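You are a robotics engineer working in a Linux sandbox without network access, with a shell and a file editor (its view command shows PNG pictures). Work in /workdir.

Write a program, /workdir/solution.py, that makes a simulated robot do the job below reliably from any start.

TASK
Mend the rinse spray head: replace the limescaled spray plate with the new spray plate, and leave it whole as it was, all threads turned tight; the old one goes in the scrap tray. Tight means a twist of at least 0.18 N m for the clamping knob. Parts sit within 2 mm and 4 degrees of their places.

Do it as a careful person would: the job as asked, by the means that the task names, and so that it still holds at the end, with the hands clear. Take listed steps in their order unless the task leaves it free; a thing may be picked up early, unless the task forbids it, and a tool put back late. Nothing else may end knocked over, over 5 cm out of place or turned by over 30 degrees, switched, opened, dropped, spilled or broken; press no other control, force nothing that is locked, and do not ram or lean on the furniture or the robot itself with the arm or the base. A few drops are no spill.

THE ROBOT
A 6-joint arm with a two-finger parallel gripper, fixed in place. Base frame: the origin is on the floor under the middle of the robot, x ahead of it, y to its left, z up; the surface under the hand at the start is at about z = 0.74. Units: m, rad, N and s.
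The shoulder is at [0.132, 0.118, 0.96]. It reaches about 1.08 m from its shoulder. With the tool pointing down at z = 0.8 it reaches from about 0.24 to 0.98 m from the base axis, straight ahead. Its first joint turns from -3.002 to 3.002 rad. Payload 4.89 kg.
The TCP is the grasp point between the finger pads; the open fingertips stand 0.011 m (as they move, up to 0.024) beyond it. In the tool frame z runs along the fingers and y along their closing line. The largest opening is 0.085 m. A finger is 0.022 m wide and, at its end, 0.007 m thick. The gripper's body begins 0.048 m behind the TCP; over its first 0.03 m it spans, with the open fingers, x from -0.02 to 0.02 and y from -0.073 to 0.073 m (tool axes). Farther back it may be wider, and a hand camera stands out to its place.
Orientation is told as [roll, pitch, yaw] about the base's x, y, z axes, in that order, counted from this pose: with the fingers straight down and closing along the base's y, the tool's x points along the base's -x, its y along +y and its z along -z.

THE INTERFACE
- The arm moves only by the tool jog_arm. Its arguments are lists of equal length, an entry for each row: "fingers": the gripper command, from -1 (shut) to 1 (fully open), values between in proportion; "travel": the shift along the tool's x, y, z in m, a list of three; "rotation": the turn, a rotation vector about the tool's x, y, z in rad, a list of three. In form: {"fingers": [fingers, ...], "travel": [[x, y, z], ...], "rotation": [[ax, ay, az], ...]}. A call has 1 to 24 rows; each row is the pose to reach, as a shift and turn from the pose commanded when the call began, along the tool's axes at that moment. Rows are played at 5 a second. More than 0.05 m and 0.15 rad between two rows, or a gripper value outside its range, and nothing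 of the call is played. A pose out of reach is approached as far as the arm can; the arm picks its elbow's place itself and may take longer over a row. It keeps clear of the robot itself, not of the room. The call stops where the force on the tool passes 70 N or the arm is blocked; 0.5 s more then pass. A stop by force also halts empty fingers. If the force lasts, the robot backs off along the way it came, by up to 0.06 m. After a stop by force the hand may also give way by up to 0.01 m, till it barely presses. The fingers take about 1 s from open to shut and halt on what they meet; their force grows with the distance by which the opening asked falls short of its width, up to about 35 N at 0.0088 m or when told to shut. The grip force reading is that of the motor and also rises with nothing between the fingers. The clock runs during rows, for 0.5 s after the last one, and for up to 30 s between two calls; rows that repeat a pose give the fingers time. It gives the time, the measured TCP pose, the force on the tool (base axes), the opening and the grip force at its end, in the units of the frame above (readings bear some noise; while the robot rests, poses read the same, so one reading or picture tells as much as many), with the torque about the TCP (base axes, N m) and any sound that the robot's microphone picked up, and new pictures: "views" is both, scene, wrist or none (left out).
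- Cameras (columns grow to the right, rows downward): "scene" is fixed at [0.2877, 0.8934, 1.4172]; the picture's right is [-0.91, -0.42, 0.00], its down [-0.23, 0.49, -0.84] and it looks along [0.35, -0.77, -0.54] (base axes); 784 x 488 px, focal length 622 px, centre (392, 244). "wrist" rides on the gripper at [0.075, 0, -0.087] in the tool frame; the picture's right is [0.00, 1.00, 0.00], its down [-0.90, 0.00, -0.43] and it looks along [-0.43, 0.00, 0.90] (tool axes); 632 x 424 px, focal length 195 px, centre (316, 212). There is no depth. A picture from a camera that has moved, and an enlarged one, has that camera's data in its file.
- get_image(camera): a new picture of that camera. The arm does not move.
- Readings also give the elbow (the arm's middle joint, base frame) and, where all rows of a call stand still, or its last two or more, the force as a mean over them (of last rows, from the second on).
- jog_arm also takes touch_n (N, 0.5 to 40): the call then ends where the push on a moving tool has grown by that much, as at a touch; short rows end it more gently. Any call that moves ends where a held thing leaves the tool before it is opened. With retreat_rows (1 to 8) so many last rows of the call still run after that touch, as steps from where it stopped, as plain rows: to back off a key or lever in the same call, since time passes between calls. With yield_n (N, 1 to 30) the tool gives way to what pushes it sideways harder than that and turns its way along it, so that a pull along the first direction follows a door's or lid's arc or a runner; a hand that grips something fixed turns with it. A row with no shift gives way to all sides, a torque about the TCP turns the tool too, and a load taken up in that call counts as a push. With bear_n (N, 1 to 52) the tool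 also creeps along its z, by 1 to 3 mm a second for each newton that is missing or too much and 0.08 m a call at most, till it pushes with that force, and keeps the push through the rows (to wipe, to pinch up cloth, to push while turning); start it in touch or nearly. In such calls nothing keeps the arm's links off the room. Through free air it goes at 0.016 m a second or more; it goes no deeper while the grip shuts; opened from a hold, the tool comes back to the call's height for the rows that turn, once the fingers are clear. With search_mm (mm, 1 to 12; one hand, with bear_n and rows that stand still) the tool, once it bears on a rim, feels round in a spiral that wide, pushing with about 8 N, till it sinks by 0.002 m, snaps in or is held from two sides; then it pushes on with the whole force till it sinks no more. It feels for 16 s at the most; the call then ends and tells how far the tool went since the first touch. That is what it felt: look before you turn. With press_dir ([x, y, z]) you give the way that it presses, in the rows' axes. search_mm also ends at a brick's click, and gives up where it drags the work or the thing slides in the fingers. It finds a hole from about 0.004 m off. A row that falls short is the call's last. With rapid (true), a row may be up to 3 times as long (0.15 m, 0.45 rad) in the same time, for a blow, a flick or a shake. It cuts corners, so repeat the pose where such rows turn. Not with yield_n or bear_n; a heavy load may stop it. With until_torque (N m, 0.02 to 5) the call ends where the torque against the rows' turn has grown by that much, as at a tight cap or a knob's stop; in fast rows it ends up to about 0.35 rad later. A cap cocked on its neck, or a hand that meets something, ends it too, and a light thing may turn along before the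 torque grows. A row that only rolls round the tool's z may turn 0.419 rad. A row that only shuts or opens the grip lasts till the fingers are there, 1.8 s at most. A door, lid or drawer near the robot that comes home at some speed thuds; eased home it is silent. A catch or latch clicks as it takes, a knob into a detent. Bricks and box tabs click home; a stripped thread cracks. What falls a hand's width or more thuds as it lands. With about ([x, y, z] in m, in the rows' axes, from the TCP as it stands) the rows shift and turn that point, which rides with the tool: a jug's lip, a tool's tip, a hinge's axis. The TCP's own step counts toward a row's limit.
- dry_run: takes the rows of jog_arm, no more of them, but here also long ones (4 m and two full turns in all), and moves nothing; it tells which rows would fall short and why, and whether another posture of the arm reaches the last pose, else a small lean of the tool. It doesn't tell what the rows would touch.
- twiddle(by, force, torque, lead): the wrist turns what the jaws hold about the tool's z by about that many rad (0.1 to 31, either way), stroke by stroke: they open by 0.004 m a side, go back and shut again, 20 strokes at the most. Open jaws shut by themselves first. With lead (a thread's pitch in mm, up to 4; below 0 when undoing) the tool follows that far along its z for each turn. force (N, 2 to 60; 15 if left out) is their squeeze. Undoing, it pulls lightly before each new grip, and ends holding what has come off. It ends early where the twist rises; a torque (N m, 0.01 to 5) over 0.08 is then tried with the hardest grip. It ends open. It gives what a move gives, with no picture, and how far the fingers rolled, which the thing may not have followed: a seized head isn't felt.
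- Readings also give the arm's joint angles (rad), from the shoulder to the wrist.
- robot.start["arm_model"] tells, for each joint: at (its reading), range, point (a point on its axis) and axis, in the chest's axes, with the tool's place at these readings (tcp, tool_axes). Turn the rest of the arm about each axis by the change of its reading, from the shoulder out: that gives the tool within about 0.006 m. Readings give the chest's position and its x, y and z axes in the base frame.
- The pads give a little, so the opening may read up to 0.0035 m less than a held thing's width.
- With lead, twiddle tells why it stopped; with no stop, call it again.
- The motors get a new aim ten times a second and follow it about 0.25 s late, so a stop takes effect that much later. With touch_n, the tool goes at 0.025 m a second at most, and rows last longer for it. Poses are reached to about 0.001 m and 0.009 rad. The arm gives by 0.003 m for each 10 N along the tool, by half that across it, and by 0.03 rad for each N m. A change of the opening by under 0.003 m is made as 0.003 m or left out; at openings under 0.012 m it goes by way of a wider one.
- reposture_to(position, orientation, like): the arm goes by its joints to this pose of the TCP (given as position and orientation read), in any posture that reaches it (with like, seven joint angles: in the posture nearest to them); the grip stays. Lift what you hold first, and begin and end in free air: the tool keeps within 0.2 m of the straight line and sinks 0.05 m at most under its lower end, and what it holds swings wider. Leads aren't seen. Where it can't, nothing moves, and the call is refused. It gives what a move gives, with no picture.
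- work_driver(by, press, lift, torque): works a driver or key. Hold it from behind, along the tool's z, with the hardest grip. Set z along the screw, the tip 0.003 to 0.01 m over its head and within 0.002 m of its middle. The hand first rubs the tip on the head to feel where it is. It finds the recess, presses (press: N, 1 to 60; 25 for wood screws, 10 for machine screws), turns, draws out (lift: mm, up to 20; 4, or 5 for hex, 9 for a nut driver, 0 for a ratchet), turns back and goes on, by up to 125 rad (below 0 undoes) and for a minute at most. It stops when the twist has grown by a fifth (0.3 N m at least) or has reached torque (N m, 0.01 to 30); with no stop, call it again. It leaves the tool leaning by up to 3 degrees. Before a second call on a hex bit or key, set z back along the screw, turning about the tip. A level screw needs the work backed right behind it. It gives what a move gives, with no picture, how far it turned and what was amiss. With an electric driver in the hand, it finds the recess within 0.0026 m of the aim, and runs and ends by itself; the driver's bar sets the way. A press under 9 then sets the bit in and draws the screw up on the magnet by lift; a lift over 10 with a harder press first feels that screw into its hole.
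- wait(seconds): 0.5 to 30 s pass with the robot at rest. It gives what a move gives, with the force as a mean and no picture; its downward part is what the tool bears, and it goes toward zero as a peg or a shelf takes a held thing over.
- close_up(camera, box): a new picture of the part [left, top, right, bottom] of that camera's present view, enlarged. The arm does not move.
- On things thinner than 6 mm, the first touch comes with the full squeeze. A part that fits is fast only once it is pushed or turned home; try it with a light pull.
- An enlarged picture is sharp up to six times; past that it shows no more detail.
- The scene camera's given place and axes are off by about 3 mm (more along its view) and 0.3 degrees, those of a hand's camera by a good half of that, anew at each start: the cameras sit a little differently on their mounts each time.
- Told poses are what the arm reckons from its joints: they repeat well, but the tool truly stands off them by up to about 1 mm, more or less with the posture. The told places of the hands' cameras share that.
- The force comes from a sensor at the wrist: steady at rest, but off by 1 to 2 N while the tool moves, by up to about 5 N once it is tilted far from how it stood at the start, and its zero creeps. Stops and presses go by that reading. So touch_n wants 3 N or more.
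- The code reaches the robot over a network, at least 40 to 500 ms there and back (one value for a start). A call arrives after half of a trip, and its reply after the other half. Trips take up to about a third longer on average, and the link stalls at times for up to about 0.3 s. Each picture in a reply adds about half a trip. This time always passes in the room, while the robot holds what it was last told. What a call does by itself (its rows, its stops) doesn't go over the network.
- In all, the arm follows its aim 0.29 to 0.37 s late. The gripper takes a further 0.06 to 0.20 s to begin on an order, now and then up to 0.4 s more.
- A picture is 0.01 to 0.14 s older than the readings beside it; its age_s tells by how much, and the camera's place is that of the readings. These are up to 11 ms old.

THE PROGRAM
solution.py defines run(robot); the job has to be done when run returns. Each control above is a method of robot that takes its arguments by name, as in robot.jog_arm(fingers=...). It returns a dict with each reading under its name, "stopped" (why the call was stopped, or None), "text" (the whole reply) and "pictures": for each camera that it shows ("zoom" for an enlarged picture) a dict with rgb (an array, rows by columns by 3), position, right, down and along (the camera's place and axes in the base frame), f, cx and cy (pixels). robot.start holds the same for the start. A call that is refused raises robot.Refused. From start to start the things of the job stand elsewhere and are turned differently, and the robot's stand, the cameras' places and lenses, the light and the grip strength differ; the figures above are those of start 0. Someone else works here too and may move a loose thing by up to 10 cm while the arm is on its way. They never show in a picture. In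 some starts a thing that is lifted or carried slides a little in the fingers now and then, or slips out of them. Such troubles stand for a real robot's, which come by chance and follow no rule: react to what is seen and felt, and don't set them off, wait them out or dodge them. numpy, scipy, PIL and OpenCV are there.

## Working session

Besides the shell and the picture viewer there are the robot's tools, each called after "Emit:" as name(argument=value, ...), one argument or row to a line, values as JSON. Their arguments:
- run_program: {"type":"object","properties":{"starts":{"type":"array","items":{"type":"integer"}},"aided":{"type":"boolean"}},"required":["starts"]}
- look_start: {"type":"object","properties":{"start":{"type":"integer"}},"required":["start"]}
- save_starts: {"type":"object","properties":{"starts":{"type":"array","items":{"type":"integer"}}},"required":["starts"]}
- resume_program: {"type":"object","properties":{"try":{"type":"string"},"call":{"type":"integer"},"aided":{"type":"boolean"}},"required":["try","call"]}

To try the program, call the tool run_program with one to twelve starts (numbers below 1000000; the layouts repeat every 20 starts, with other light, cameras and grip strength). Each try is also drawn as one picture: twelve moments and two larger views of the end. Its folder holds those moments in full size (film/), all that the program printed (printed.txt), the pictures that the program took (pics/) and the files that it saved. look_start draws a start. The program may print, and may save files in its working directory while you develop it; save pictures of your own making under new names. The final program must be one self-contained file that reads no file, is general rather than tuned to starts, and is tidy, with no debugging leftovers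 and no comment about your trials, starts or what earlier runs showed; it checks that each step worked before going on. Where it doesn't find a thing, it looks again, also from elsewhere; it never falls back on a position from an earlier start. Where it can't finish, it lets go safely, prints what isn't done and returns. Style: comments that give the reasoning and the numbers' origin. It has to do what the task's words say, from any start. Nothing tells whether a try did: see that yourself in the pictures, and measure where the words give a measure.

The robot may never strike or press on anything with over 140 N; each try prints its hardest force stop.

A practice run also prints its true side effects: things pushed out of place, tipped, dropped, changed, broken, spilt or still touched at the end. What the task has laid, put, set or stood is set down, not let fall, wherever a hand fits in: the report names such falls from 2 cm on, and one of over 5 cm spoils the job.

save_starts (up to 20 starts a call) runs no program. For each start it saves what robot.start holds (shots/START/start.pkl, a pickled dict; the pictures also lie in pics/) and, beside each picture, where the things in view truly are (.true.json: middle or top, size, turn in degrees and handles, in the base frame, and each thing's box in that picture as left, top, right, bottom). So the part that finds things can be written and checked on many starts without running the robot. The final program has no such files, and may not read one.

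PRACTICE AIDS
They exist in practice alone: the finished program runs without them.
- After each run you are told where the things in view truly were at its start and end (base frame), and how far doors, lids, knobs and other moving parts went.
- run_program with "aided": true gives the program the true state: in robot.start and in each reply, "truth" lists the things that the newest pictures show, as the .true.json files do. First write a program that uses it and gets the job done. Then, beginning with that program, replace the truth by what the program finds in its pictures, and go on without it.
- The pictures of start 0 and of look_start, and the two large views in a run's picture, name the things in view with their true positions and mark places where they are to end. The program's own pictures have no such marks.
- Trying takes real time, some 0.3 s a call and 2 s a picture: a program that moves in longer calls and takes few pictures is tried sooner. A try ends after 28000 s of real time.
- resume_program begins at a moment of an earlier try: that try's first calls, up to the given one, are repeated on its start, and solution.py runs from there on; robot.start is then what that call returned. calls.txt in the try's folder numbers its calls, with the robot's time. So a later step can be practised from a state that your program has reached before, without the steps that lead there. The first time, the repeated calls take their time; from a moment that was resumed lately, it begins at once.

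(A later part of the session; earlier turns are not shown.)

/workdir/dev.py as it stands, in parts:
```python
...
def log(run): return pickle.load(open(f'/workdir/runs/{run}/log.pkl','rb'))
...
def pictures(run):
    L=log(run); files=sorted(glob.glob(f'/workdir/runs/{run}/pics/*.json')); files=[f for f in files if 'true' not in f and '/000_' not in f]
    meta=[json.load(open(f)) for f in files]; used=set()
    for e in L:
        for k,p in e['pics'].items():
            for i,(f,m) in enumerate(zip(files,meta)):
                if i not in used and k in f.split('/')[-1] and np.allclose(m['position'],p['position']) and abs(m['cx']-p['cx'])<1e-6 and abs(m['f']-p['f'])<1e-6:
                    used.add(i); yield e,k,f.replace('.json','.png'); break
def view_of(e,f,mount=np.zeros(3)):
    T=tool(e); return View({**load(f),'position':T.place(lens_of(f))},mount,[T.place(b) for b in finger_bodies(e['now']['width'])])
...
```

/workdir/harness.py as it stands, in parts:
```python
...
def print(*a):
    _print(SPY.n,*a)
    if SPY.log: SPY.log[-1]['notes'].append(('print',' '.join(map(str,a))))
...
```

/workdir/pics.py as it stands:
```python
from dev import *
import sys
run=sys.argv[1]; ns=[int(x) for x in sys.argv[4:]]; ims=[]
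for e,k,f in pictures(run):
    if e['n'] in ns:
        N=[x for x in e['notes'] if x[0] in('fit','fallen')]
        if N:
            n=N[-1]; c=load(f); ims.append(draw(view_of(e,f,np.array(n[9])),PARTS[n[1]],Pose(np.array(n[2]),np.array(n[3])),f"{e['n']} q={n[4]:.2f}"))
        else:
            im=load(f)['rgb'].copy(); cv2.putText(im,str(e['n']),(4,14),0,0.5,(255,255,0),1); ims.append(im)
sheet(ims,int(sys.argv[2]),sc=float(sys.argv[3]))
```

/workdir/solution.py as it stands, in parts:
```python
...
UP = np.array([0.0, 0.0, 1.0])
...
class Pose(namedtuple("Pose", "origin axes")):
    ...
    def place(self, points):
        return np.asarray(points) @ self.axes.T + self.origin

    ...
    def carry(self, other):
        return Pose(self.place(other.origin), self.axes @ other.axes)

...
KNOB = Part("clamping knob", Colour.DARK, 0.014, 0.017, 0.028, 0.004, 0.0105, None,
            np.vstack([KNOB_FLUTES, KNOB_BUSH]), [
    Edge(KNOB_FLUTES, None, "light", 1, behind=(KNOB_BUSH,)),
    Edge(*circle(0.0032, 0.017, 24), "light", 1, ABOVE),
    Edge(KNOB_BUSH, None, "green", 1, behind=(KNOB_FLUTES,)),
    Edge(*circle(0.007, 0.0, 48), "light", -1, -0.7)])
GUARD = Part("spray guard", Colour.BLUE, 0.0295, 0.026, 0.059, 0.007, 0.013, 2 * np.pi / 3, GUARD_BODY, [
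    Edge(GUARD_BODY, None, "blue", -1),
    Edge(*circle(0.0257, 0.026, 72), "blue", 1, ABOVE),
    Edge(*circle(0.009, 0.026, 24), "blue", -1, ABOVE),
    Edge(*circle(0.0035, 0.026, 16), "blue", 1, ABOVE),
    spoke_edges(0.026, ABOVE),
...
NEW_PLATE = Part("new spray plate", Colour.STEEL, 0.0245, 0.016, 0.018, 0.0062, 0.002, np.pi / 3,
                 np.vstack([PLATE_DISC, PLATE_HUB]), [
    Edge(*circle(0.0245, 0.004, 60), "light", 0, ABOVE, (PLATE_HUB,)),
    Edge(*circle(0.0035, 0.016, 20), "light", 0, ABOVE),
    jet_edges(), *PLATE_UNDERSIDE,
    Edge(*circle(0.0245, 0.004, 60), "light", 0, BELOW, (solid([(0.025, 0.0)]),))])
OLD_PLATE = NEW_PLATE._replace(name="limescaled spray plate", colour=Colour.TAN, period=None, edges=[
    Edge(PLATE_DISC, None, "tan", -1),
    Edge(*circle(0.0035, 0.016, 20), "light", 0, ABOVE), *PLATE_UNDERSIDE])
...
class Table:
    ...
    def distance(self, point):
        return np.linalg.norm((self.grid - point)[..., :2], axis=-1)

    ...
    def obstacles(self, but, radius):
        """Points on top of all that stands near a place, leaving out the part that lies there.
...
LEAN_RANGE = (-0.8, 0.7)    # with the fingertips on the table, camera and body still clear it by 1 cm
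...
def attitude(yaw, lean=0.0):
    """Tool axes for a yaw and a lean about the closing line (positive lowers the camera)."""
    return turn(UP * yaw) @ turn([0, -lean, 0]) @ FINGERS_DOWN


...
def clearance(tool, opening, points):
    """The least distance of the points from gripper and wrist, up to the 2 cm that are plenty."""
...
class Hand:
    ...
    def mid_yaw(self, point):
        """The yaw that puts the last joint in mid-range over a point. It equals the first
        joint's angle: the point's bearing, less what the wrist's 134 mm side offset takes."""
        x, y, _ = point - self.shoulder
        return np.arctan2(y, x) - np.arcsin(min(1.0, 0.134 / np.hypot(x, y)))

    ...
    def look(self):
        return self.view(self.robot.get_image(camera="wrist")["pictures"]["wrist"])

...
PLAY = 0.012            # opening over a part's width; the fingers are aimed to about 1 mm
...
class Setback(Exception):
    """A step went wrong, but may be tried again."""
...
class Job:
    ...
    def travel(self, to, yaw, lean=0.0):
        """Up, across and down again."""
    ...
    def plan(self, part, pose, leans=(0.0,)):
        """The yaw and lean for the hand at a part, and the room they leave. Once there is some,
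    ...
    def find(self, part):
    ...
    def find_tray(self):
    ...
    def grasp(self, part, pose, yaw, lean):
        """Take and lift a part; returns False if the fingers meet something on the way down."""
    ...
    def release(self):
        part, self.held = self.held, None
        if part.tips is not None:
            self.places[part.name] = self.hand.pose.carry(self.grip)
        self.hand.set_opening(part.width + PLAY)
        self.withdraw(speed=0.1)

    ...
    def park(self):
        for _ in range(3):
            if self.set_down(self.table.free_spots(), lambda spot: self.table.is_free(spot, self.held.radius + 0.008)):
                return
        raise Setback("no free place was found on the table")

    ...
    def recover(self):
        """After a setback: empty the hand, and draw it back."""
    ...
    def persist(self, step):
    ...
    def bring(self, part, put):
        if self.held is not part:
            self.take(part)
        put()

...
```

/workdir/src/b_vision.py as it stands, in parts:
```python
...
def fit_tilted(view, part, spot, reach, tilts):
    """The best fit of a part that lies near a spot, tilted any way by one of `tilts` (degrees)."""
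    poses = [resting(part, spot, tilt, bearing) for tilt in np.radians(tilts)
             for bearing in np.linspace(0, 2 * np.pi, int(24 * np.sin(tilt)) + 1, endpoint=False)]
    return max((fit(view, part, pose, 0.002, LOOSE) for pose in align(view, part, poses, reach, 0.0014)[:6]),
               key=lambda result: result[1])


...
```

```bash
cd /workdir && cat > exp7.py <<'E'

LIMIT=900
def _state(spy,part):
    x=spy.truth[part.name]; return f"{part.name[:7]} tilt {x.get('tilt')} at {np.round(np.array(x['centre'])-JOB.head,3)}"
def _topple(job,spy,part):
    """the righting, run backwards"""
    pose=job.find(part)
    flip=Pose(UP*2*part.waist,np.diag([1.,-1,-1]))
    taken=part._replace(width=2*part.radius,tips=None)
    yaw,lean,room=job.plan(taken,pose.carry(flip),np.linspace(*LEAN_RANGE,11))
    if room<0 or not job.grasp(taken,pose,yaw,lean): raise Setback('no topple')
    job.grip=job.grip.carry(flip)
    job.measure_grip=lambda: True
    try: job.park()
    finally: del job.measure_grip
    job.places.pop(part.name,None)
def _shift(job,spy,part,where,rng):
    pose=job.find(part); taken=part._replace(width=2*part.radius,tips=None)
    yaw,lean,room=job.plan(taken,pose,(0.0,))
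    if room<0 or not job.grasp(taken,pose,yaw,0.0): raise Setback('no shift')
    h=job.hand; pts=job.table.obstacles(where,0)
    for z in (0.03,0.045,0.06,0.09,0.13,0.17):
        ok=[y for y in h.mid_yaw(where)+rng.permutation(np.linspace(-2.4,2.4,17)) if clearance(Pose(where+UP*(z+0.015),attitude(y)),taken.width+PLAY,pts)>0.003]
        if ok: break
    job.travel(where+UP*(z+0.015),ok[0]); job.release(); job.places.pop(part.name,None); h.look()
def _run(spy):
    global JOB
    JOB=job=Job(spy); job.persist(job.prepare); rng=np.random.default_rng(int(abs(spy.start['position'][0])*1e4)+SEED)
    for part in (KNOB,GUARD,OLD_PLATE,NEW_PLATE):
        if part.name[0] not in WHICH:
            if part is not NEW_PLATE: job.persist(job.scrap if part is OLD_PLATE else lambda: job.bring(part,job.park))
            continue
        job.persist(lambda: job.bring(part,job.park))
        try:
            _topple(job,spy,part)
            if part in (KNOB,GUARD) and rng.random()<0.6: _topple(job,spy,part)
            T=job.table
            if part is OLD_PLATE or rng.random()<0.2:
                tray,sides=job.find_tray(); where=tray.place([*((sides/2-part.radius-0.008)*rng.choice([-1,1,1,-1,0],2)),0])
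            else:
                cells=T.grid[(T.room()>part.radius-0.003)&(T.distance(job.head)<0.11)]; where=cells[rng.integers(len(cells))]
            _shift(job,spy,part,where,rng)
        except Setback as s: print('set-up failed',s); job.recover()
        n0=spy.n; print('BEGIN',_state(spy,part))
        try: job.persist(job.scrap if part is OLD_PLATE else lambda: job.bring(part,job.park))
        except Failure as f: print('FAILED',f); job.recover()
        print('END',_state(spy,part),spy.n-n0,'calls')
        if job.held: return
SEED=0; WHICH='csl'
E
cat src/*.py harness.py exp7.py > solution.py; python -c "import ast;ast.parse(open('solution.py').read())"; nproc
```

```text
2
```

Emit:
run_program(
  starts=[100,101,103,105,114,116],
  aided=true,
)

```text
start 100: the program ran to its end; ended at 1077 s after 566 calls; force stops 1, the hardest at 70 N; side effects: none; picture: runs/019_start100/film.png
truly, at the start (base frame, m): new spray plate middle [0.511, 0.362, 0.748], turned -74.0 degrees; spray guard middle [0.595, 0.305, 0.866], turned -90.0 degrees; clamping knob middle [0.595, 0.305, 0.887], turned -90.0 degrees; limescaled spray plate middle [0.595, 0.305, 0.863], turned -90.0 degrees; scrap tray top [0.743, 0.29, 0.744], turned 88.0 degrees
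truly, at the end (base frame, m): new spray plate middle [0.511, 0.362, 0.748], turned -74.0 degrees; spray guard middle [0.596, 0.435, 0.753], turned -125.0 degrees; clamping knob middle [0.609, 0.176, 0.754], turned 94.0 degrees; limescaled spray plate middle [0.749, 0.291, 0.752], turned -101.0 degrees; scrap tray top [0.748, 0.291, 0.744], turned 88.0 degrees; scrap tray middle [0.748, 0.291, 0.752], turned 88.0 degrees; spray head leaflet middle [0.929, 0.309, 0.873], turned -90.0 degrees; pan support middle [0.745, -0.12, 0.771], turned -110.0 degrees
126 BEGIN clampin tilt 90 at [0.068 0.008 0.014]
139 The clamping knob lies tilted by 90 degrees; setting it up.
143 Trying again: the clamping knob is no longer where it was seen.
158 The clamping knob lies tilted by 90 degrees; setting it up.
162 Trying again: the clamping knob is no longer where it was seen.
177 The clamping knob lies tilted by 90 degrees; setting it up.
177 The clamping knob is hemmed in; drawing it clear.
193 The clamping knob lies tilted by 90 degrees; setting it up.
197 Trying again: the clamping knob is no longer where it was seen.
212 The clamping knob lies tilted by 91 degrees; setting it up.
245 The clamping knob lies tilted by 138 degrees; setting it up.
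248 Trying again: the clamping knob is no longer where it was seen.
270 The clamping knob lies tilted by 131 degrees; setting it up.
273 Trying again: the clamping knob is no longer where it was seen.
288 The clamping knob lies tilted by 101 degrees; setting it up.
291 Trying again: the clamping knob is no longer where it was seen.
293 FAILED 6 attempts did not succeed
295 END clampin tilt 90 at [ 0.014 -0.129  0.014] 169 calls
356 BEGIN spray g tilt 180 at [-0.049 -0.12   0.013]
365 The spray guard lies tilted by 179 degrees; setting it up.
393 The spray guard lies tilted by 90 degrees; setting it up.
419 The spray guard lies tilted by 90 degrees; setting it up.
457 Trying again: the spray guard has slipped out of the fingers.
481 Trying again: the spray guard has slipped out of the fingers.
510 END spray g tilt 0 at [0.001 0.13  0.013] 154 calls
539 set-up failed the fingers did not close on the limescaled spray plate
541 BEGIN limesca tilt 0 at [-0.118 -0.047  0.008]
566 END limesca tilt 0 at [ 0.154 -0.014  0.012] 25 calls

start 101: the program crashed; ended at 1655 s after 900 calls; force stops 0; side effects: none; picture: runs/019_start101/film.png
truly, at the start (base frame, m): new spray plate middle [0.506, -0.573, 0.748], turned 77.0 degrees; spray guard middle [0.395, -0.595, 0.866], turned -90.0 degrees; clamping knob middle [0.395, -0.595, 0.887], turned -90.0 degrees; limescaled spray plate middle [0.395, -0.595, 0.863], turned -90.0 degrees; scrap tray top [0.47, -0.434, 0.744], turned -88.0 degrees; passage light switch middle [0.864, -0.1, 1.147], turned to -5.0 degrees (shut 5.0, open -5.0)
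truly, at the end (base frame, m): new spray plate middle [0.506, -0.573, 0.748], turned 77.0 degrees; spray guard middle [0.341, -0.405, 0.77], turned 58.0 degrees; clamping knob middle [0.445, -0.716, 0.748], turned -21.0 degrees; limescaled spray plate middle [0.395, -0.595, 0.863], turned -90.0 degrees; scrap tray top [0.471, -0.43, 0.744], turned -90.0 degrees; scrap tray middle [0.471, -0.43, 0.752], turned -90.0 degrees; spray head leaflet middle [0.714, -0.595, 0.873], turned -90.0 degrees
truly, parts that move: passage light switch turns from 5 (shut) to -5 (open) degrees: -5 at the start, -5 to -5 on the way, -5 at the end
Trying again: the spray guard could not be taken upright.
571 The spray guard lies tilted by 90 degrees; setting it up.
571 The spray guard is hemmed in; drawing it clear.
585 The spray guard lies tilted by 90 degrees; setting it up.
585 The spray guard is hemmed in; drawing it clear.
599 The spray guard lies tilted by 90 degrees; setting it up.
599 The spray guard is hemmed in; drawing it clear.
613 The spray guard lies tilted by 179 degrees; setting it up.
639 The spray guard lies tilted by 90 degrees; setting it up.
639 The spray guard is hemmed in; drawing it clear.
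653 The spray guard lies tilted by 90 degrees; setting it up.
653 The spray guard is hemmed in; drawing it clear.
667 The spray guard lies tilted by 90 degrees; setting it up.
667 The spray guard is hemmed in; drawing it clear.
681 The spray guard lies tilted by 90 degrees; setting it up.
681 The spray guard is hemmed in; drawing it clear.
686 Trying again: the spray guard could not be taken upright.
697 The spray guard lies tilted by 90 degrees; setting it up.
697 The spray guard is hemmed in; drawing it clear.
711 The spray guard lies tilted by 90 degrees; setting it up.
711 The spray guard is hemmed in; drawing it clear.
725 The spray guard lies tilted by 90 degrees; setting it up.
725 The spray guard is hemmed in; drawing it clear.
739 The spray guard lies tilted by 179 degrees; setting it up.
749 Trying again: the spray guard has slipped out of the fingers.
760 The spray guard lies tilted by 179 degrees; setting it up.
787 The spray guard lies tilted by 90 degrees; setting it up.
787 The spray guard is hemmed in; drawing it clear.
801 The spray guard lies tilted by 90 degrees; setting it up.
801 The spray guard is hemmed in; drawing it clear.
815 The spray guard lies tilted by 90 degrees; setting it up.
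815 The spray guard is hemmed in; drawing it clear.
829 The spray guard lies tilted by 90 degrees; setting it up.
829 The spray guard is hemmed in; drawing it clear.
843 The spray guard lies tilted by 90 degrees; setting it up.
843 The spray guard is hemmed in; drawing it clear.
857 The spray guard lies tilted by 90 degrees; setting it up.
857 The spray guard is hemmed in; drawing it clear.
871 The spray guard lies tilted by 90 degrees; setting it up.
871 The spray guard is hemmed in; drawing it clear.
876 Trying again: the spray guard could not be taken upright.
887 The spray guard lies tilted by 90 degrees; setting it up.
887 The spray guard is hemmed in; drawing it clear.
call limit

start 103: the program crashed; ended at 1693 s after 900 calls; force stops 0; side effects: none; picture: runs/019_start103/film.png
truly, at the start (base frame, m): new spray plate middle [0.236, -0.723, 0.748], turned -61.0 degrees; spray guard middle [0.405, -0.595, 0.866], turned -180.0 degrees; clamping knob middle [0.405, -0.595, 0.887], turned -180.0 degrees; limescaled spray plate middle [0.405, -0.595, 0.863], turned -180.0 degrees; scrap tray top [0.369, -0.723, 0.744], turned 67.0 degrees; scrap tray middle [0.369, -0.723, 0.752], turned 67.0 degrees; pan support middle [-0.02, -0.745, 0.771], turned 160.0 degrees
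truly, at the end (base frame, m): new spray plate middle [0.236, -0.723, 0.748], turned -61.0 degrees; spray guard middle [0.408, -0.475, 0.753], turned 151.0 degrees; clamping knob middle [0.285, -0.546, 0.748], turned 23.0 degrees; limescaled spray plate middle [0.405, -0.595, 0.863], turned -180.0 degrees; scrap tray top [0.369, -0.723, 0.744], turned 67.0 degrees; scrap tray middle [0.369, -0.723, 0.752], turned 67.0 degrees; spray head leaflet middle [0.405, -0.914, 0.873], turned 180.0 degrees
4 The spray guard lies tilted by 90 degrees; setting it up.
534 The spray guard is hemmed in; drawing it clear.
548 The spray guard lies tilted by 179 degrees; setting it up.
574 The spray guard lies tilted by 90 degrees; setting it up.
574 The spray guard is hemmed in; drawing it clear.
588 The spray guard lies tilted by 90 degrees; setting it up.
588 The spray guard is hemmed in; drawing it clear.
602 The spray guard lies tilted by 90 degrees; setting it up.
602 The spray guard is hemmed in; drawing it clear.
616 The spray guard lies tilted by 90 degrees; setting it up.
616 The spray guard is hemmed in; drawing it clear.
630 The spray guard lies tilted by 90 degrees; setting it up.
630 The spray guard is hemmed in; drawing it clear.
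635 Trying again: the spray guard could not be taken upright.
646 The spray guard lies tilted by 90 degrees; setting it up.
646 The spray guard is hemmed in; drawing it clear.
660 The spray guard lies tilted by 90 degrees; setting it up.
660 The spray guard is hemmed in; drawing it clear.
674 The spray guard lies tilted by 180 degrees; setting it up.
701 The spray guard lies tilted by 90 degrees; setting it up.
701 The spray guard is hemmed in; drawing it clear.
715 The spray guard lies tilted by 90 degrees; setting it up.
715 The spray guard is hemmed in; drawing it clear.
729 The spray guard lies tilted by 90 degrees; setting it up.
729 The spray guard is hemmed in; drawing it clear.
743 The spray guard lies tilted by 90 degrees; setting it up.
743 The spray guard is hemmed in; drawing it clear.
757 The spray guard lies tilted by 90 degrees; setting it up.
757 The spray guard is hemmed in; drawing it clear.
762 Trying again: the spray guard could not be taken upright.
773 The spray guard lies tilted by 90 degrees; setting it up.
773 The spray guard is hemmed in; drawing it clear.
787 The spray guard lies tilted by 90 degrees; setting it up.
787 The spray guard is hemmed in; drawing it clear.
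801 The spray guard lies tilted by 90 degrees; setting it up.
801 The spray guard is hemmed in; drawing it clear.
815 The spray guard lies tilted by 90 degrees; setting it up.
815 The spray guard is hemmed in; drawing it clear.
829 The spray guard lies tilted by 179 degrees; setting it up.
856 The spray guard lies tilted by 91 degrees; setting it up.
856 The spray guard is hemmed in; drawing it clear.
870 The spray guard lies tilted by 179 degrees; setting it up.
897 The spray guard lies tilted by 179 degrees; setting it up.
call limit

start 105: the program ran to its end; ended at 939 s after 422 calls; force stops 0; side effects: none; picture: runs/019_start105/film.png
truly, at the start (base frame, m): new spray plate middle [0.545, 0.059, 0.748], turned -174.0 degrees; spray guard middle [0.595, 0.155, 0.866], turned -90.0 degrees; clamping knob middle [0.595, 0.155, 0.887], turned -90.0 degrees; limescaled spray plate middle [0.595, 0.155, 0.863], turned -90.0 degrees; scrap tray top [0.728, 0.135, 0.744], turned -68.0 degrees; small burner cap middle [0.578, -0.36, 0.747], turned -90.0 degrees; pan support middle [0.745, -0.27, 0.771], turned -110.0 degrees
truly, at the end (base frame, m): new spray plate middle [0.545, 0.059, 0.748], turned -174.0 degrees; clamping knob middle [0.474, 0.205, 0.748], turned -160.0 degrees; limescaled spray plate middle [0.73, 0.135, 0.752], turned -68.0 degrees; scrap tray top [0.728, 0.135, 0.744], turned -68.0 degrees; scrap tray middle [0.728, 0.135, 0.752], turned -68.0 degrees; spray head leaflet middle [0.943, 0.159, 0.873], turned -90.0 degrees; pan support middle [0.745, -0.27, 0.771], turned -110.0 degrees
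88 set-up failed the clamping knob is no longer where it was seen
90 BEGIN clampin tilt 0 at [-0.103 -0.031  0.008]
121 END clampin tilt 0 at [-0.122  0.05   0.008] 31 calls
169 set-up failed no topple
171 BEGIN spray g tilt 90 at [-0.122 -0.026  0.03 ]
180 The spray guard lies tilted by 90 degrees; setting it up.
180 The spray guard is hemmed in; drawing it clear.
194 The spray guard lies tilted by 90 degrees; setting it up.
220 The spray guard lies tilted by 179 degrees; setting it up.
246 The spray guard lies tilted by 90 degrees; setting it up.
246 The spray guard is hemmed in; drawing it clear.
260 The spray guard lies tilted by 90 degrees; setting it up.
260 The spray guard is hemmed in; drawing it clear.
274 The spray guard lies tilted by 90 degrees; setting it up.
274 The spray guard is hemmed in; drawing it clear.
288 The spray guard lies tilted by 90 degrees; setting it up.
288 The spray guard is hemmed in; drawing it clear.
302 The spray guard lies tilted by 90 degrees; setting it up.
302 The spray guard is hemmed in; drawing it clear.
307 Trying again: the spray guard could not be taken upright.
318 The spray guard lies tilted by 90 degrees; setting it up.
318 The spray guard is hemmed in; drawing it clear.
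332 The spray guard lies tilted by 90 degrees; setting it up.
332 The spray guard is hemmed in; drawing it clear.
363 FAILED the spray guard was not found
365 END spray g tilt 180 at [-0.425 -0.01  -0.681] 194 calls
395 set-up failed the fingers did not close on the limescaled spray plate
397 BEGIN limesca tilt 0 at [-0.049  0.119  0.008]
422 END limesca tilt 0 at [ 0.134 -0.02   0.012] 25 calls

start 114: the program crashed; ended at 1627 s after 900 calls; force stops 0; side effects: none; picture: runs/019_start114/film.png
truly, at the start (base frame, m): new spray plate middle [0.327, -0.805, 0.748], turned -177.0 degrees; spray guard middle [0.355, -0.645, 0.866], turned -180.0 degrees; clamping knob middle [0.355, -0.645, 0.887], turned -180.0 degrees; limescaled spray plate middle [0.355, -0.645, 0.863], turned -180.0 degrees; scrap tray top [0.458, -0.765, 0.744], turned -177.0 degrees; small burner cap middle [-0.16, -0.628, 0.747], turned 180.0 degrees
truly, at the end (base frame, m): new spray plate middle [0.327, -0.805, 0.748], turned -177.0 degrees; spray guard middle [0.3, -0.519, 0.77], turned -103.0 degrees; clamping knob middle [0.235, -0.596, 0.748], turned 17.0 degrees; limescaled spray plate middle [0.355, -0.645, 0.863], turned -180.0 degrees; scrap tray top [0.458, -0.765, 0.744], turned -177.0 degrees; scrap tray middle [0.458, -0.765, 0.752], turned -177.0 degrees
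grees; setting it up.
566 The spray guard is hemmed in; drawing it clear.
580 The spray guard lies tilted by 90 degrees; setting it up.
580 The spray guard is hemmed in; drawing it clear.
594 The spray guard lies tilted by 90 degrees; setting it up.
594 The spray guard is hemmed in; drawing it clear.
608 The spray guard lies tilted by 90 degrees; setting it up.
608 The spray guard is hemmed in; drawing it clear.
622 The spray guard lies tilted by 90 degrees; setting it up.
622 The spray guard is hemmed in; drawing it clear.
636 The spray guard lies tilted by 90 degrees; setting it up.
636 The spray guard is hemmed in; drawing it clear.
650 The spray guard lies tilted by 179 degrees; setting it up.
676 The spray guard lies tilted by 90 degrees; setting it up.
693 Trying again: the spray guard could not be taken upright.
704 The spray guard lies tilted by 90 degrees; setting it up.
704 The spray guard is hemmed in; drawing it clear.
718 The spray guard lies tilted by 90 degrees; setting it up.
718 The spray guard is hemmed in; drawing it clear.
732 The spray guard lies tilted by 90 degrees; setting it up.
732 The spray guard is hemmed in; drawing it clear.
746 The spray guard lies tilted by 90 degrees; setting it up.
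746 The spray guard is hemmed in; drawing it clear.
760 The spray guard lies tilted by 90 degrees; setting it up.
760 The spray guard is hemmed in; drawing it clear.
774 The spray guard lies tilted by 90 degrees; setting it up.
774 The spray guard is hemmed in; drawing it clear.
788 The spray guard lies tilted by 90 degrees; setting it up.
788 The spray guard is hemmed in; drawing it clear.
803 The spray guard lies tilted by 90 degrees; setting it up.
803 The spray guard is hemmed in; drawing it clear.
808 Trying again: the spray guard could not be taken upright.
819 The spray guard lies tilted by 90 degrees; setting it up.
819 The spray guard is hemmed in; drawing it clear.
833 The spray guard lies tilted by 90 degrees; setting it up.
833 The spray guard is hemmed in; drawing it clear.
847 The spray guard lies tilted by 90 degrees; setting it up.
847 The spray guard is hemmed in; drawing it clear.
861 The spray guard lies tilted by 90 degrees; setting it up.
861 The spray guard is hemmed in; drawing it clear.
875 The spray guard lies tilted by 90 degrees; setting it up.
875 The spray guard is hemmed in; drawing it clear.
889 The spray guard lies tilted by 90 degrees; setting it up.
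889 The spray guard is hemmed in; drawing it clear.
call limit

start 116: the program ran to its end; ended at 1681 s after 877 calls; force stops 0; side effects: none; picture: runs/019_start116/film.png
truly, at the start (base frame, m): new spray plate middle [0.635, 0.163, 0.748], turned -66.0 degrees; spray guard middle [0.545, 0.255, 0.866], turned -90.0 degrees; clamping knob middle [0.545, 0.255, 0.887], turned -90.0 degrees; limescaled spray plate middle [0.545, 0.255, 0.863], turned -90.0 degrees; scrap tray top [0.686, 0.331, 0.744], turned -101.0 degrees; spray head leaflet middle [0.881, 0.257, 0.873], turned -90.0 degrees; scrap tray middle [0.686, 0.331, 0.752], turned -101.0 degrees; pan support middle [0.695, -0.17, 0.771], turned -110.0 degrees
truly, at the end (base frame, m): new spray plate middle [0.635, 0.163, 0.748], turned -66.0 degrees; spray guard middle [0.546, 0.126, 0.753], turned -151.0 degrees; clamping knob middle [0.426, 0.307, 0.748], turned -106.0 degrees; limescaled spray plate middle [0.687, 0.331, 0.752], turned -95.0 degrees; scrap tray top [0.686, 0.331, 0.744], turned -101.0 degrees; scrap tray middle [0.686, 0.331, 0.752], turned -101.0 degrees; spray head leaflet middle [0.881, 0.257, 0.873], turned -90.0 degrees
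 by 179 degrees; setting it up.
394 The spray guard lies tilted by 90 degrees; setting it up.
394 The spray guard is hemmed in; drawing it clear.
408 The spray guard lies tilted by 91 degrees; setting it up.
408 The spray guard is hemmed in; drawing it clear.
423 The spray guard lies tilted by 90 degrees; setting it up.
423 The spray guard is hemmed in; drawing it clear.
437 The spray guard lies tilted by 90 degrees; setting it up.
437 The spray guard is hemmed in; drawing it clear.
451 The spray guard lies tilted by 90 degrees; setting it up.
451 The spray guard is hemmed in; drawing it clear.
465 The spray guard lies tilted by 90 degrees; setting it up.
465 The spray guard is hemmed in; drawing it clear.
479 The spray guard lies tilted by 91 degrees; setting it up.
479 The spray guard is hemmed in; drawing it clear.
484 Trying again: the spray guard could not be taken upright.
495 The spray guard lies tilted by 179 degrees; setting it up.
522 The spray guard lies tilted by 91 degrees; setting it up.
548 The spray guard lies tilted by 91 degrees; setting it up.
548 The spray guard is hemmed in; drawing it clear.
562 The spray guard lies tilted by 91 degrees; setting it up.
562 The spray guard is hemmed in; drawing it clear.
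576 The spray guard lies tilted by 91 degrees; setting it up.
576 The spray guard is hemmed in; drawing it clear.
590 The spray guard lies tilted by 90 degrees; setting it up.
590 The spray guard is hemmed in; drawing it clear.
604 The spray guard lies tilted by 91 degrees; setting it up.
604 The spray guard is hemmed in; drawing it clear.
618 The spray guard lies tilted by 179 degrees; setting it up.
636 Trying again: the spray guard could not be taken upright.
647 The spray guard lies tilted by 91 degrees; setting it up.
647 The spray guard is hemmed in; drawing it clear.
661 The spray guard lies tilted by 175 degrees; setting it up.
687 The spray guard lies tilted by 179 degrees; setting it up.
714 The spray guard lies tilted by 91 degrees; setting it up.
744 Trying again: no free place was found on the table.
768 Also, no free place was found on the table.
775 Trying again: the spray guard has slipped out of the fingers.
803 END spray g tilt 0 at [ 0.001 -0.129  0.013] 489 calls
812 Trying again: the limescaled spray plate has slipped out of the fingers.
850 set-up failed the fingers did not close on the limescaled spray plate
852 BEGIN limesca tilt 0 at [-0.047  0.12   0.008]
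877 END limesca tilt 0 at [0.142 0.076 0.012] 25 calls
```

```bash
cd /workdir && python rep.py f 019_start100 | awk '{n=($1=="plan"||$1==">>")?$2:$1} n>=126 && n<=295' | cut -c1-170 | head -70; python rep.py e 019_start100 | awk '$1>=120 && $1<=295' | cut -c1-250
```

```text
   >> 126 BEGIN clampin tilt 90 at [0.068 0.008 0.014]
   plan 135 clamp [-0.8   0.   -0.01  1.  ]
139 find/inspect/measure clamping fit q=0.32 err [-0.2 11.4  5.8] tilt 0.0/90 spin 0 inhand [  6.    7.3 206.5]
139 find/inspect/measure clamping fallen q=0.93 err [ 0.6  0.1 -1.9] tilt 90.1/90 spin 0 inhand [ -1.5  -2.2 190.3]
   >> 139 The clamping knob lies tilted by 90 degrees; setting it up.
   plan 139 clamp [ 2.553  0.4   -0.002 11.   ]
143 pick/grasp/measure clamping fit q=0.48 err [-0.7 -0.7 -0.6] tilt 92.5/90 spin 0 inhand [27.3 -0.  49.2]
   >> 143 Trying again: the clamping knob is no longer where it was seen.
   plan 154 clamp [-0.8   0.   -0.01  1.  ]
158 find/inspect/measure clamping fit q=0.35 err [ 0.1 11.5  5.6] tilt 0.0/90 spin 0 inhand [  6.3   8.1 205.3]
158 find/inspect/measure clamping fallen q=0.91 err [ 0.5  0.2 -1.8] tilt 90.2/90 spin 0 inhand [ -1.6  -1.5 189.3]
   >> 158 The clamping knob lies tilted by 90 degrees; setting it up.
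   plan 158 clamp [ 2.553  0.4   -0.002 11.   ]
162 pick/grasp/measure clamping fit q=0.36 err [ 0.5 -0.7 -2.9] tilt 88.7/90 spin 0 inhand [28.6 -0.8 47.6]
   >> 162 Trying again: the clamping knob is no longer where it was seen.
   plan 173 clamp [-0.8   0.   -0.01  1.  ]
177 find/inspect/measure clamping fit q=0.35 err [ 0.  11.5  5.8] tilt 0.0/90 spin 0 inhand [  6.5   8.5 205.6]
177 find/inspect/measure clamping fallen q=0.90 err [ 0.7  0.2 -1.7] tilt 90.2/90 spin 0 inhand [ -1.1  -1.1 189.5]
   >> 177 The clamping knob lies tilted by 90 degrees; setting it up.
   plan 177 clamp [ 2.556  0.4   -0.002 11.   ]
   >> 177 The clamping knob is hemmed in; drawing it clear.
   plan 177 clamp [2.6   0.3   0.006 3.   ]
   plan 189 clamp [-0.8    0.    -0.007  1.   ]
193 find/inspect/measure clamping fit q=0.29 err [ -3.4 -10.2   5.8] tilt 0.0/90 spin 0 inhand [  3.4 -14.6 205.7]
193 find/inspect/measure clamping fallen q=0.84 err [ 0.8  0.7 -2.1] tilt 90.5/90 spin 0 inhand [ -0.6  -1.9 189.3]
   >> 193 The clamping knob lies tilted by 90 degrees; setting it up.
   plan 193 clamp [ 2.562  0.4    0.001 11.   ]
197 pick/grasp/measure clamping fit q=0.52 err [-0.2 -0.5 -0.5] tilt 85.4/90 spin 0 inhand [27.7  0.7 50.1]
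   >> 197 Trying again: the clamping knob is no longer where it was seen.
   plan 208 clamp [-0.8    0.    -0.007  1.   ]
212 find/inspect/measure clamping fit q=0.26 err [-2.5 13.5  5.7] tilt 0.0/90 spin 0 inhand [  4.    7.9 206.2]
212 find/inspect/measure clamping fallen q=0.88 err [ 0.6  0.5 -2. ] tilt 90.6/90 spin 0 inhand [ -1.2  -3.2 189.9]
   >> 212 The clamping knob lies tilted by 91 degrees; setting it up.
   plan 212 clamp [ 2.564  0.4    0.001 11.   ]
216 pick/grasp/measure clamping fit q=0.57 err [-0.1 -0.5 -0.7] tilt 86.0/90 spin 0 inhand [27.1  0.2 50.3]
221 park/set_down/measure_grip clamping fit q=0.83 err [-0.2 -0.7 -0.9] tilt 90.2/90 spin 0 inhand [11.2 -0.  12.1]
   plan 221 clamp [0.   0.7  0.02 1.  ]
   plan 221 clamp [0.   0.7  0.02 1.  ]
   plan 221 clamp [1.   0.7  0.02 1.  ]
   plan 221 clamp [2.6   0.7   0.018 1.   ]
   plan 221 clamp [-0.4    0.7    0.003  1.   ]
   plan 221 clamp [0.2   0.7   0.018 1.   ]
   plan 221 clamp [0.8   0.7   0.018 1.   ]
   plan 221 clamp [-0.4    0.7    0.006  1.   ]
   plan 221 clamp [0.    0.7   0.015 1.   ]
   plan 221 clamp [1.    0.7   0.013 1.   ]
225 park/set_down/measure_grip clamping fit q=0.81 err [-0.1  0.6 -0. ] tilt 69.2/69 spin 0 inhand [13.9 -0.   8.4]
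   plan 235 clamp [ 0.4    0.    -0.006  1.   ]
239 find/inspect/measure clamping fit q=0.20 err [118.7 198.1   7. ] tilt 0.0/90 spin 0 inhand [  0.  -12.3 206.4]
239 find/inspect/measure clamping fallen q=0.50 err [113.6 215.9  -8.1] tilt 95.9/90 spin 0 inhand [-11.4   0.  181.9]
239 find/inspect/measure clamping fallen q=0.40 err [117.3 216.4 -23.9] tilt 105.2/90 spin 0 inhand [ -8.1   1.3 164.8]
   plan 239 clamp [ 0.6    0.    -0.006  1.   ]
242 find/inspect/measure clamping fit q=0.18 err [173.4 153.4   5.4] tilt 0.0/90 spin 0 inhand [ -0.7   5.8 206.5]
242 find/inspect/measure clamping fallen q=0.39 err [170.5 149.8  -2.3] tilt 76.2/90 spin 0 inhand [  2.6   7.6 192.4]
242 find/inspect/measure clamping fallen q=0.41 err [176.5 149.6 -19.2] tilt 106.5/90 spin 0 inhand [ -3.4  -3.7 171.1]
   plan 242 clamp [0.    0.    0.013 1.   ]
245 find/inspect/measure clamping fit q=0.41 err [-8.4  8.2  5.7] tilt 0.0/90 spin 0 inhand [ -7.1  11.6 205.6]
245 find/inspect/measure clamping fallen q=0.69 err [-3.6 -0.3 -3.6] tilt 138.2/90 spin 0 inhand [ -7.9   2.9 181.5]
   >> 245 The clamping knob lies tilted by 138 degrees; setting it up.
   plan 245 clamp [-0.041  0.7    0.02  11.   ]
248 pick/grasp/measure clamping fit q=0.41 err [-8.3 -0.3  3.5] tilt 132.1/90 spin 0 inhand [14.5  1.  49.8]
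   >> 248 Trying again: the clamping knob is no longer where it was seen.
   plan 259 clamp [-2.2    0.    -0.007  1.   ]
264 find/inspect/measure clamping fit q=0.09 err [  22.6 -243.1    6.2] tilt 0.0/90 spin 0 inhand [ 12.9  -1.1 206.3]
264 find/inspect/measure clamping fallen q=0.45 err [   2.9 -231.5   -1.2] tilt 91.0/90 spin 0 inhand [ -9.3   2.5 190.3]
264 find/inspect/measure clamping fallen q=0.45 err [  11.3 -239.   -20.4] tilt 103.8/90 spin 0 inhand [ -6.2   5.4 169.2]
   plan 264 clamp [-1.6    0.    -0.007  1.   ]
267 find/inspect/measure clamping fit q=0.14 err [  27.7 -223.1    5. ] tilt 0.0/90 spin 0 inhand [  6.6   4.1 206.2]
267 find/inspect/measure clamping fallen q=0.47 err [  28.6 -221.4   -0.7] tilt 86.2/90 spin 0 inhand [  8.4  -2.6 192.5]
267 find/inspect/measure clamping fallen q=0.47 err [  28.7 -221.4   -0.8] tilt 86.4/90 spin 0 inhand [  8.5  -2.6 192.4]
124 jog_arm release t=248.8 clamping k [0.663, 0.314, 0.833]->[0.663, 0.313, 0.754] rel [-2. -0. 12.]->[-3. -1. 91.] tilt 89->90 w=0.04 
182 jog_arm bring:clamp/take/pick/draw_clear t=361.6 scrap tray [0.743, 0.29, 0.752]->[0.748, 0.291, 0.752] rel [92.  3. 14.]->[79.  8. 16.] tilt 0->0 w=0.0 
222 jog_arm bring:clamp/take/pick/park/set_down/carry_to/travel t=446.0 clamping k [0.662, 0.314, 0.93]->[0.601, 0.176, 0.933] rel [ 4.  1. 16.]->[ 5. -0. 13.] tilt 90->71 w=0.0267 
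228 jog_arm bring:clamp/take/pick/park/set_down/release t=454.4 clamping k [0.604, 0.175, 0.754]->[0.609, 0.176, 0.754] rel [ 6. -0. 12.]->[ 2.  0. 15.] tilt 69->90 w=0.04 
```

```bash
cd /workdir && python pics.py 019_start100 3 0.7 139 143 162 197 245 248 270 273 291
```

```text
(no output)
```

View /workdir/my/m.png

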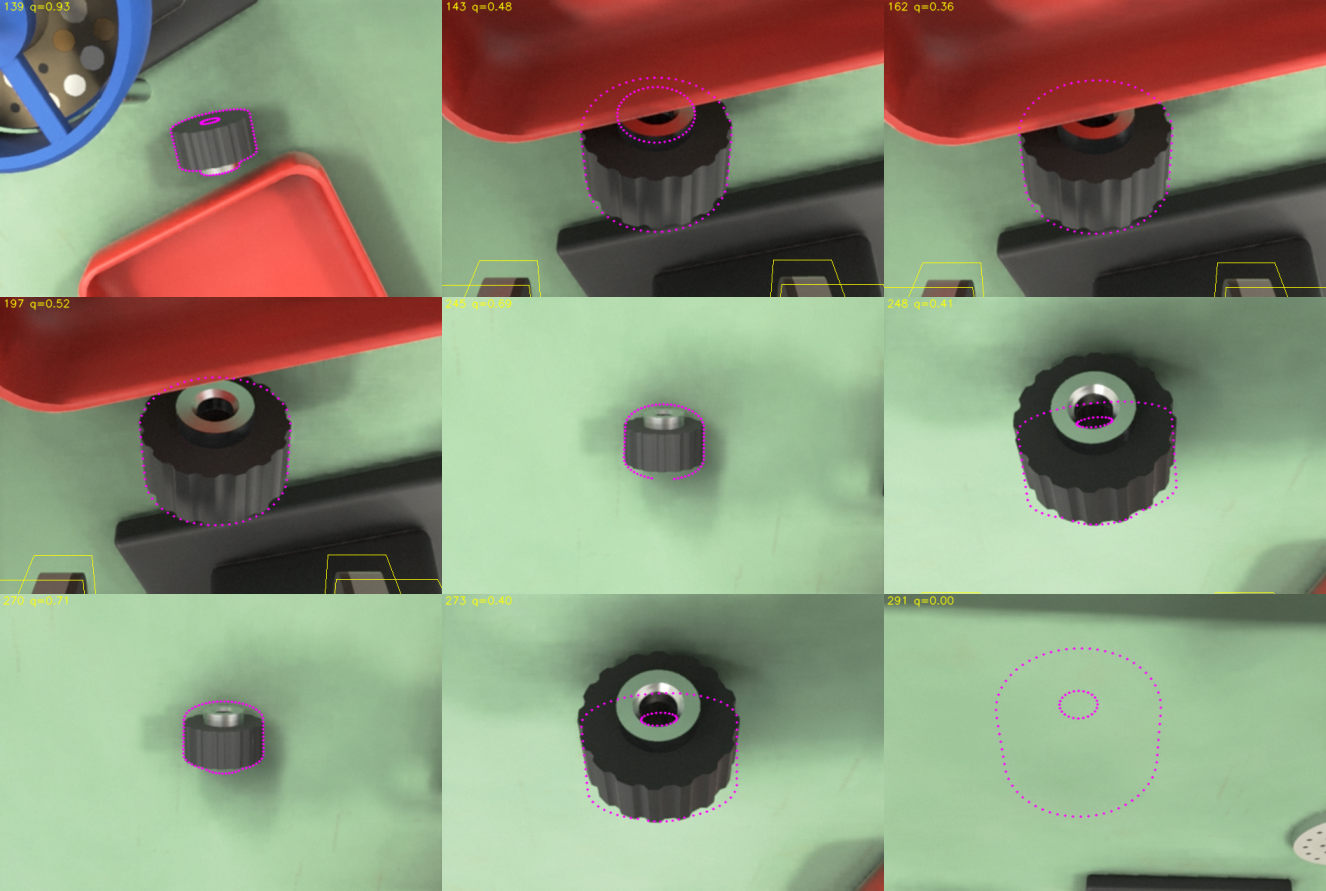

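```bash
cd /workdir && python rep.py c 019_start100 177 184 | cut -c1-330; grep -c . runs/019_start100/printed.txt; python - <<'E'
from dev import *
L=log('019_start100')
for e in L:
    if e['stopped'] and '70' in e['stopped']: print(e['n'],e['tag'],e['stopped'])
P={e['n']:f for e,k,f in pictures('019_start100')}
for n in (245,270,288):
    e=L[n-1]; nt=[x for x in e['notes'] if x[0]=='fallen'][0]; v=view_of(e,P[n],np.array(nt[9])); spot=np.array(nt[5]); print(n,spot-e['truth'][KNOB.name]['centre'])
    for t in ((90,),(143,),(180,),(90,180)):
        p,q=fit_tilted(v,KNOB,spot,0.012,t); print('  ',t,round(q,2),np.degrees(p.tilt).round(),(p.place(UP*0.0085)-e['truth'][KNOB.name]['centre']).round(4))
E
```

```text
177 close inspect/measure 345.5 [0.6703, 0.3119, 0.9453] [0.4, -0.2, 0.4] 0.0 0.04 j7 0.794   
178 jog_a draw_clear/travel 352.3 [0.6672, 0.3129, 0.9459] [0.6, 0.3, 0.3] 0.0 0.0 j7 -0.937   
179 jog_a draw_clear/travel 355.7 [0.6633, 0.314, 0.9452] [1.4, -1.8, -0.8] -0.07 0.0 j7 -2.677   
180 jog_a draw_clear/travel 357.4 [0.663, 0.3136, 0.811] [1.7, -1.5, -0.2] -0.06 0.0 j7 -2.674   
181 jog_a pick/draw_clear 359.8 [0.6632, 0.3139, 0.793] [1.1, -1.5, 0.6] -0.07 0.0 j7 -2.67 {'touch_n': 4} stopped in row 9: the force on the tool changed by as much as was asked; the commanded pose now lies 
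182 jog_a pick/draw_clear 361.6 [0.6815, 0.3171, 0.791] [-0.7, -2.1, 5.2] -0.07 0.0 j7 -2.676 {'bear_n': 4}  
183 jog_a draw_clear/withdraw 363.1 [0.6812, 0.3169, 0.9442] [1.3, -1.4, 0.0] -0.07 0.0 j7 -2.676   
184 jog_a camera_to/travel 364.7 [0.6805, 0.3165, 1.069] [1.7, -1.5, -0.3] -0.06 0.0 j7 -2.676   
28
539 grasp stopped in row 2: the force on the tool passed its limit at 70 N (the readings are from after the stop); the commanded pose is now the measured one
245 [ 0.0064 -0.001  -0.0142]
   (90,) 0.78 89.0 [ 0.0004 -0.0004  0.0012]
   (143,) 0.69 138.0 [ 0.0036 -0.0001  0.0035]
   (180,) 0.35 179.0 [ 0.0035 -0.0002  0.0022]
   (90, 180) 0.78 89.0 [ 0.0004 -0.0004  0.0012]
270 [ 0.0064 -0.001  -0.0142]
   (90,) 0.78 89.0 [ 0.0001 -0.0006  0.0011]
   (143,) 0.71 131.0 [ 0.0021 -0.0005  0.0046]
   (180,) 0.39 174.0 [ 0.0048 -0.0001 -0.003 ]
   (90, 180) 0.78 89.0 [ 0.0001 -0.0006  0.0011]
288 [-0.2286  0.0765 -0.0142]
   (90,) 0.36 78.0 [-0.2364  0.0601  0.0404]
   (143,) 0.32 133.0 [-0.2328  0.0849  0.006 ]
   (180,) 0.2 171.0 [-0.2311  0.0851 -0.003 ]
   (90, 180) 0.36 78.0 [-0.2364  0.0601  0.0404]
```

```bash
cd /workdir && python pics.py 019_start100 3 0.7 238 239 242 264 267 288; python rep.py c 019_start100 535 541 | cut -c1-300;  python rep.py f 019_start100 | awk '{n=($1=="plan"||$1==">>")?$2:$1} n>=530 && n<=541' | cut -c1-170
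```

```text
535 jog_a grasp/travel 1028.4 [0.4739, 0.2484, 0.8069] [0.8, 0.6, 1.1] 0.03 0.0607 j7 -1.318   
536 close grasp/measure 1028.4 [0.4739, 0.2484, 0.8069] [0.8, 0.6, 1.1] 0.03 0.0607 j7 -1.318   
537 jog_a grasp 1029.6 [0.4742, 0.2482, 0.7963] [0.5, 0.7, 0.8] 0.02 0.0607 j7 -1.316   
538 jog_a grasp 1032.4 [0.4743, 0.2481, 0.7664] [1.1, 0.6, 0.9] 0.06 0.0607 j7 -1.318 {'touch_n': 4}  
539 jog_a grasp 1034.2 [0.4745, 0.2474, 0.7695] [0.3, 0.6, 0.7] 0.02 0.0175 j7 -1.321  stopped in row 2: the force on the tool passed its limit at 70 N (the readings are from after the st ['stops so far: 1, the hardest at 70 N']
540 jog_a recover 1035.7 [0.4746, 0.2474, 0.7695] [0.6, 0.5, 0.3] 0.01 0.0335 j7 -1.321   ['stops so far: 1, the hardest at 70 N']
541 jog_a recover 1038.3 [0.4741, 0.2469, 0.9459] [0.6, 0.5, 0.2] 0.0 0.0335 j7 -1.323   ['stops so far: 1, the hardest at 70 N']
530 park/set_down/measure limescal fit q=1.00 err [ 0.1 -0.  -0.5] tilt 0.0/0 spin 0 inhand [  0.5   0.  205.2]
   plan 530 limes [0.   0.   0.02 1.  ]
533 find/inspect/measure limescal fit q=1.00 err [-0.2 -0.2 -0.4] tilt 0.2/0 spin 0 inhand [ -0.9   0.3 205.4]
533 find/inspect/measure limescal fallen q=0.76 err [ 0.5 -0.1  9. ] tilt 178.9/0 spin 0 inhand [ -0.2   0.3 198.8]
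   plan 533 limes [ 1.     0.7    0.007 11.   ]
536 grasp/measure limescal fit q=0.88 err [ 0.2 -0.5 -0.4] tilt 0.2/0 spin 0 inhand [38.1 -0.8 55.2]
   >> 539 set-up failed the fingers did not close on the limescaled spray plate
   >> 541 BEGIN limesca tilt 0 at [-0.118 -0.047  0.008]
```

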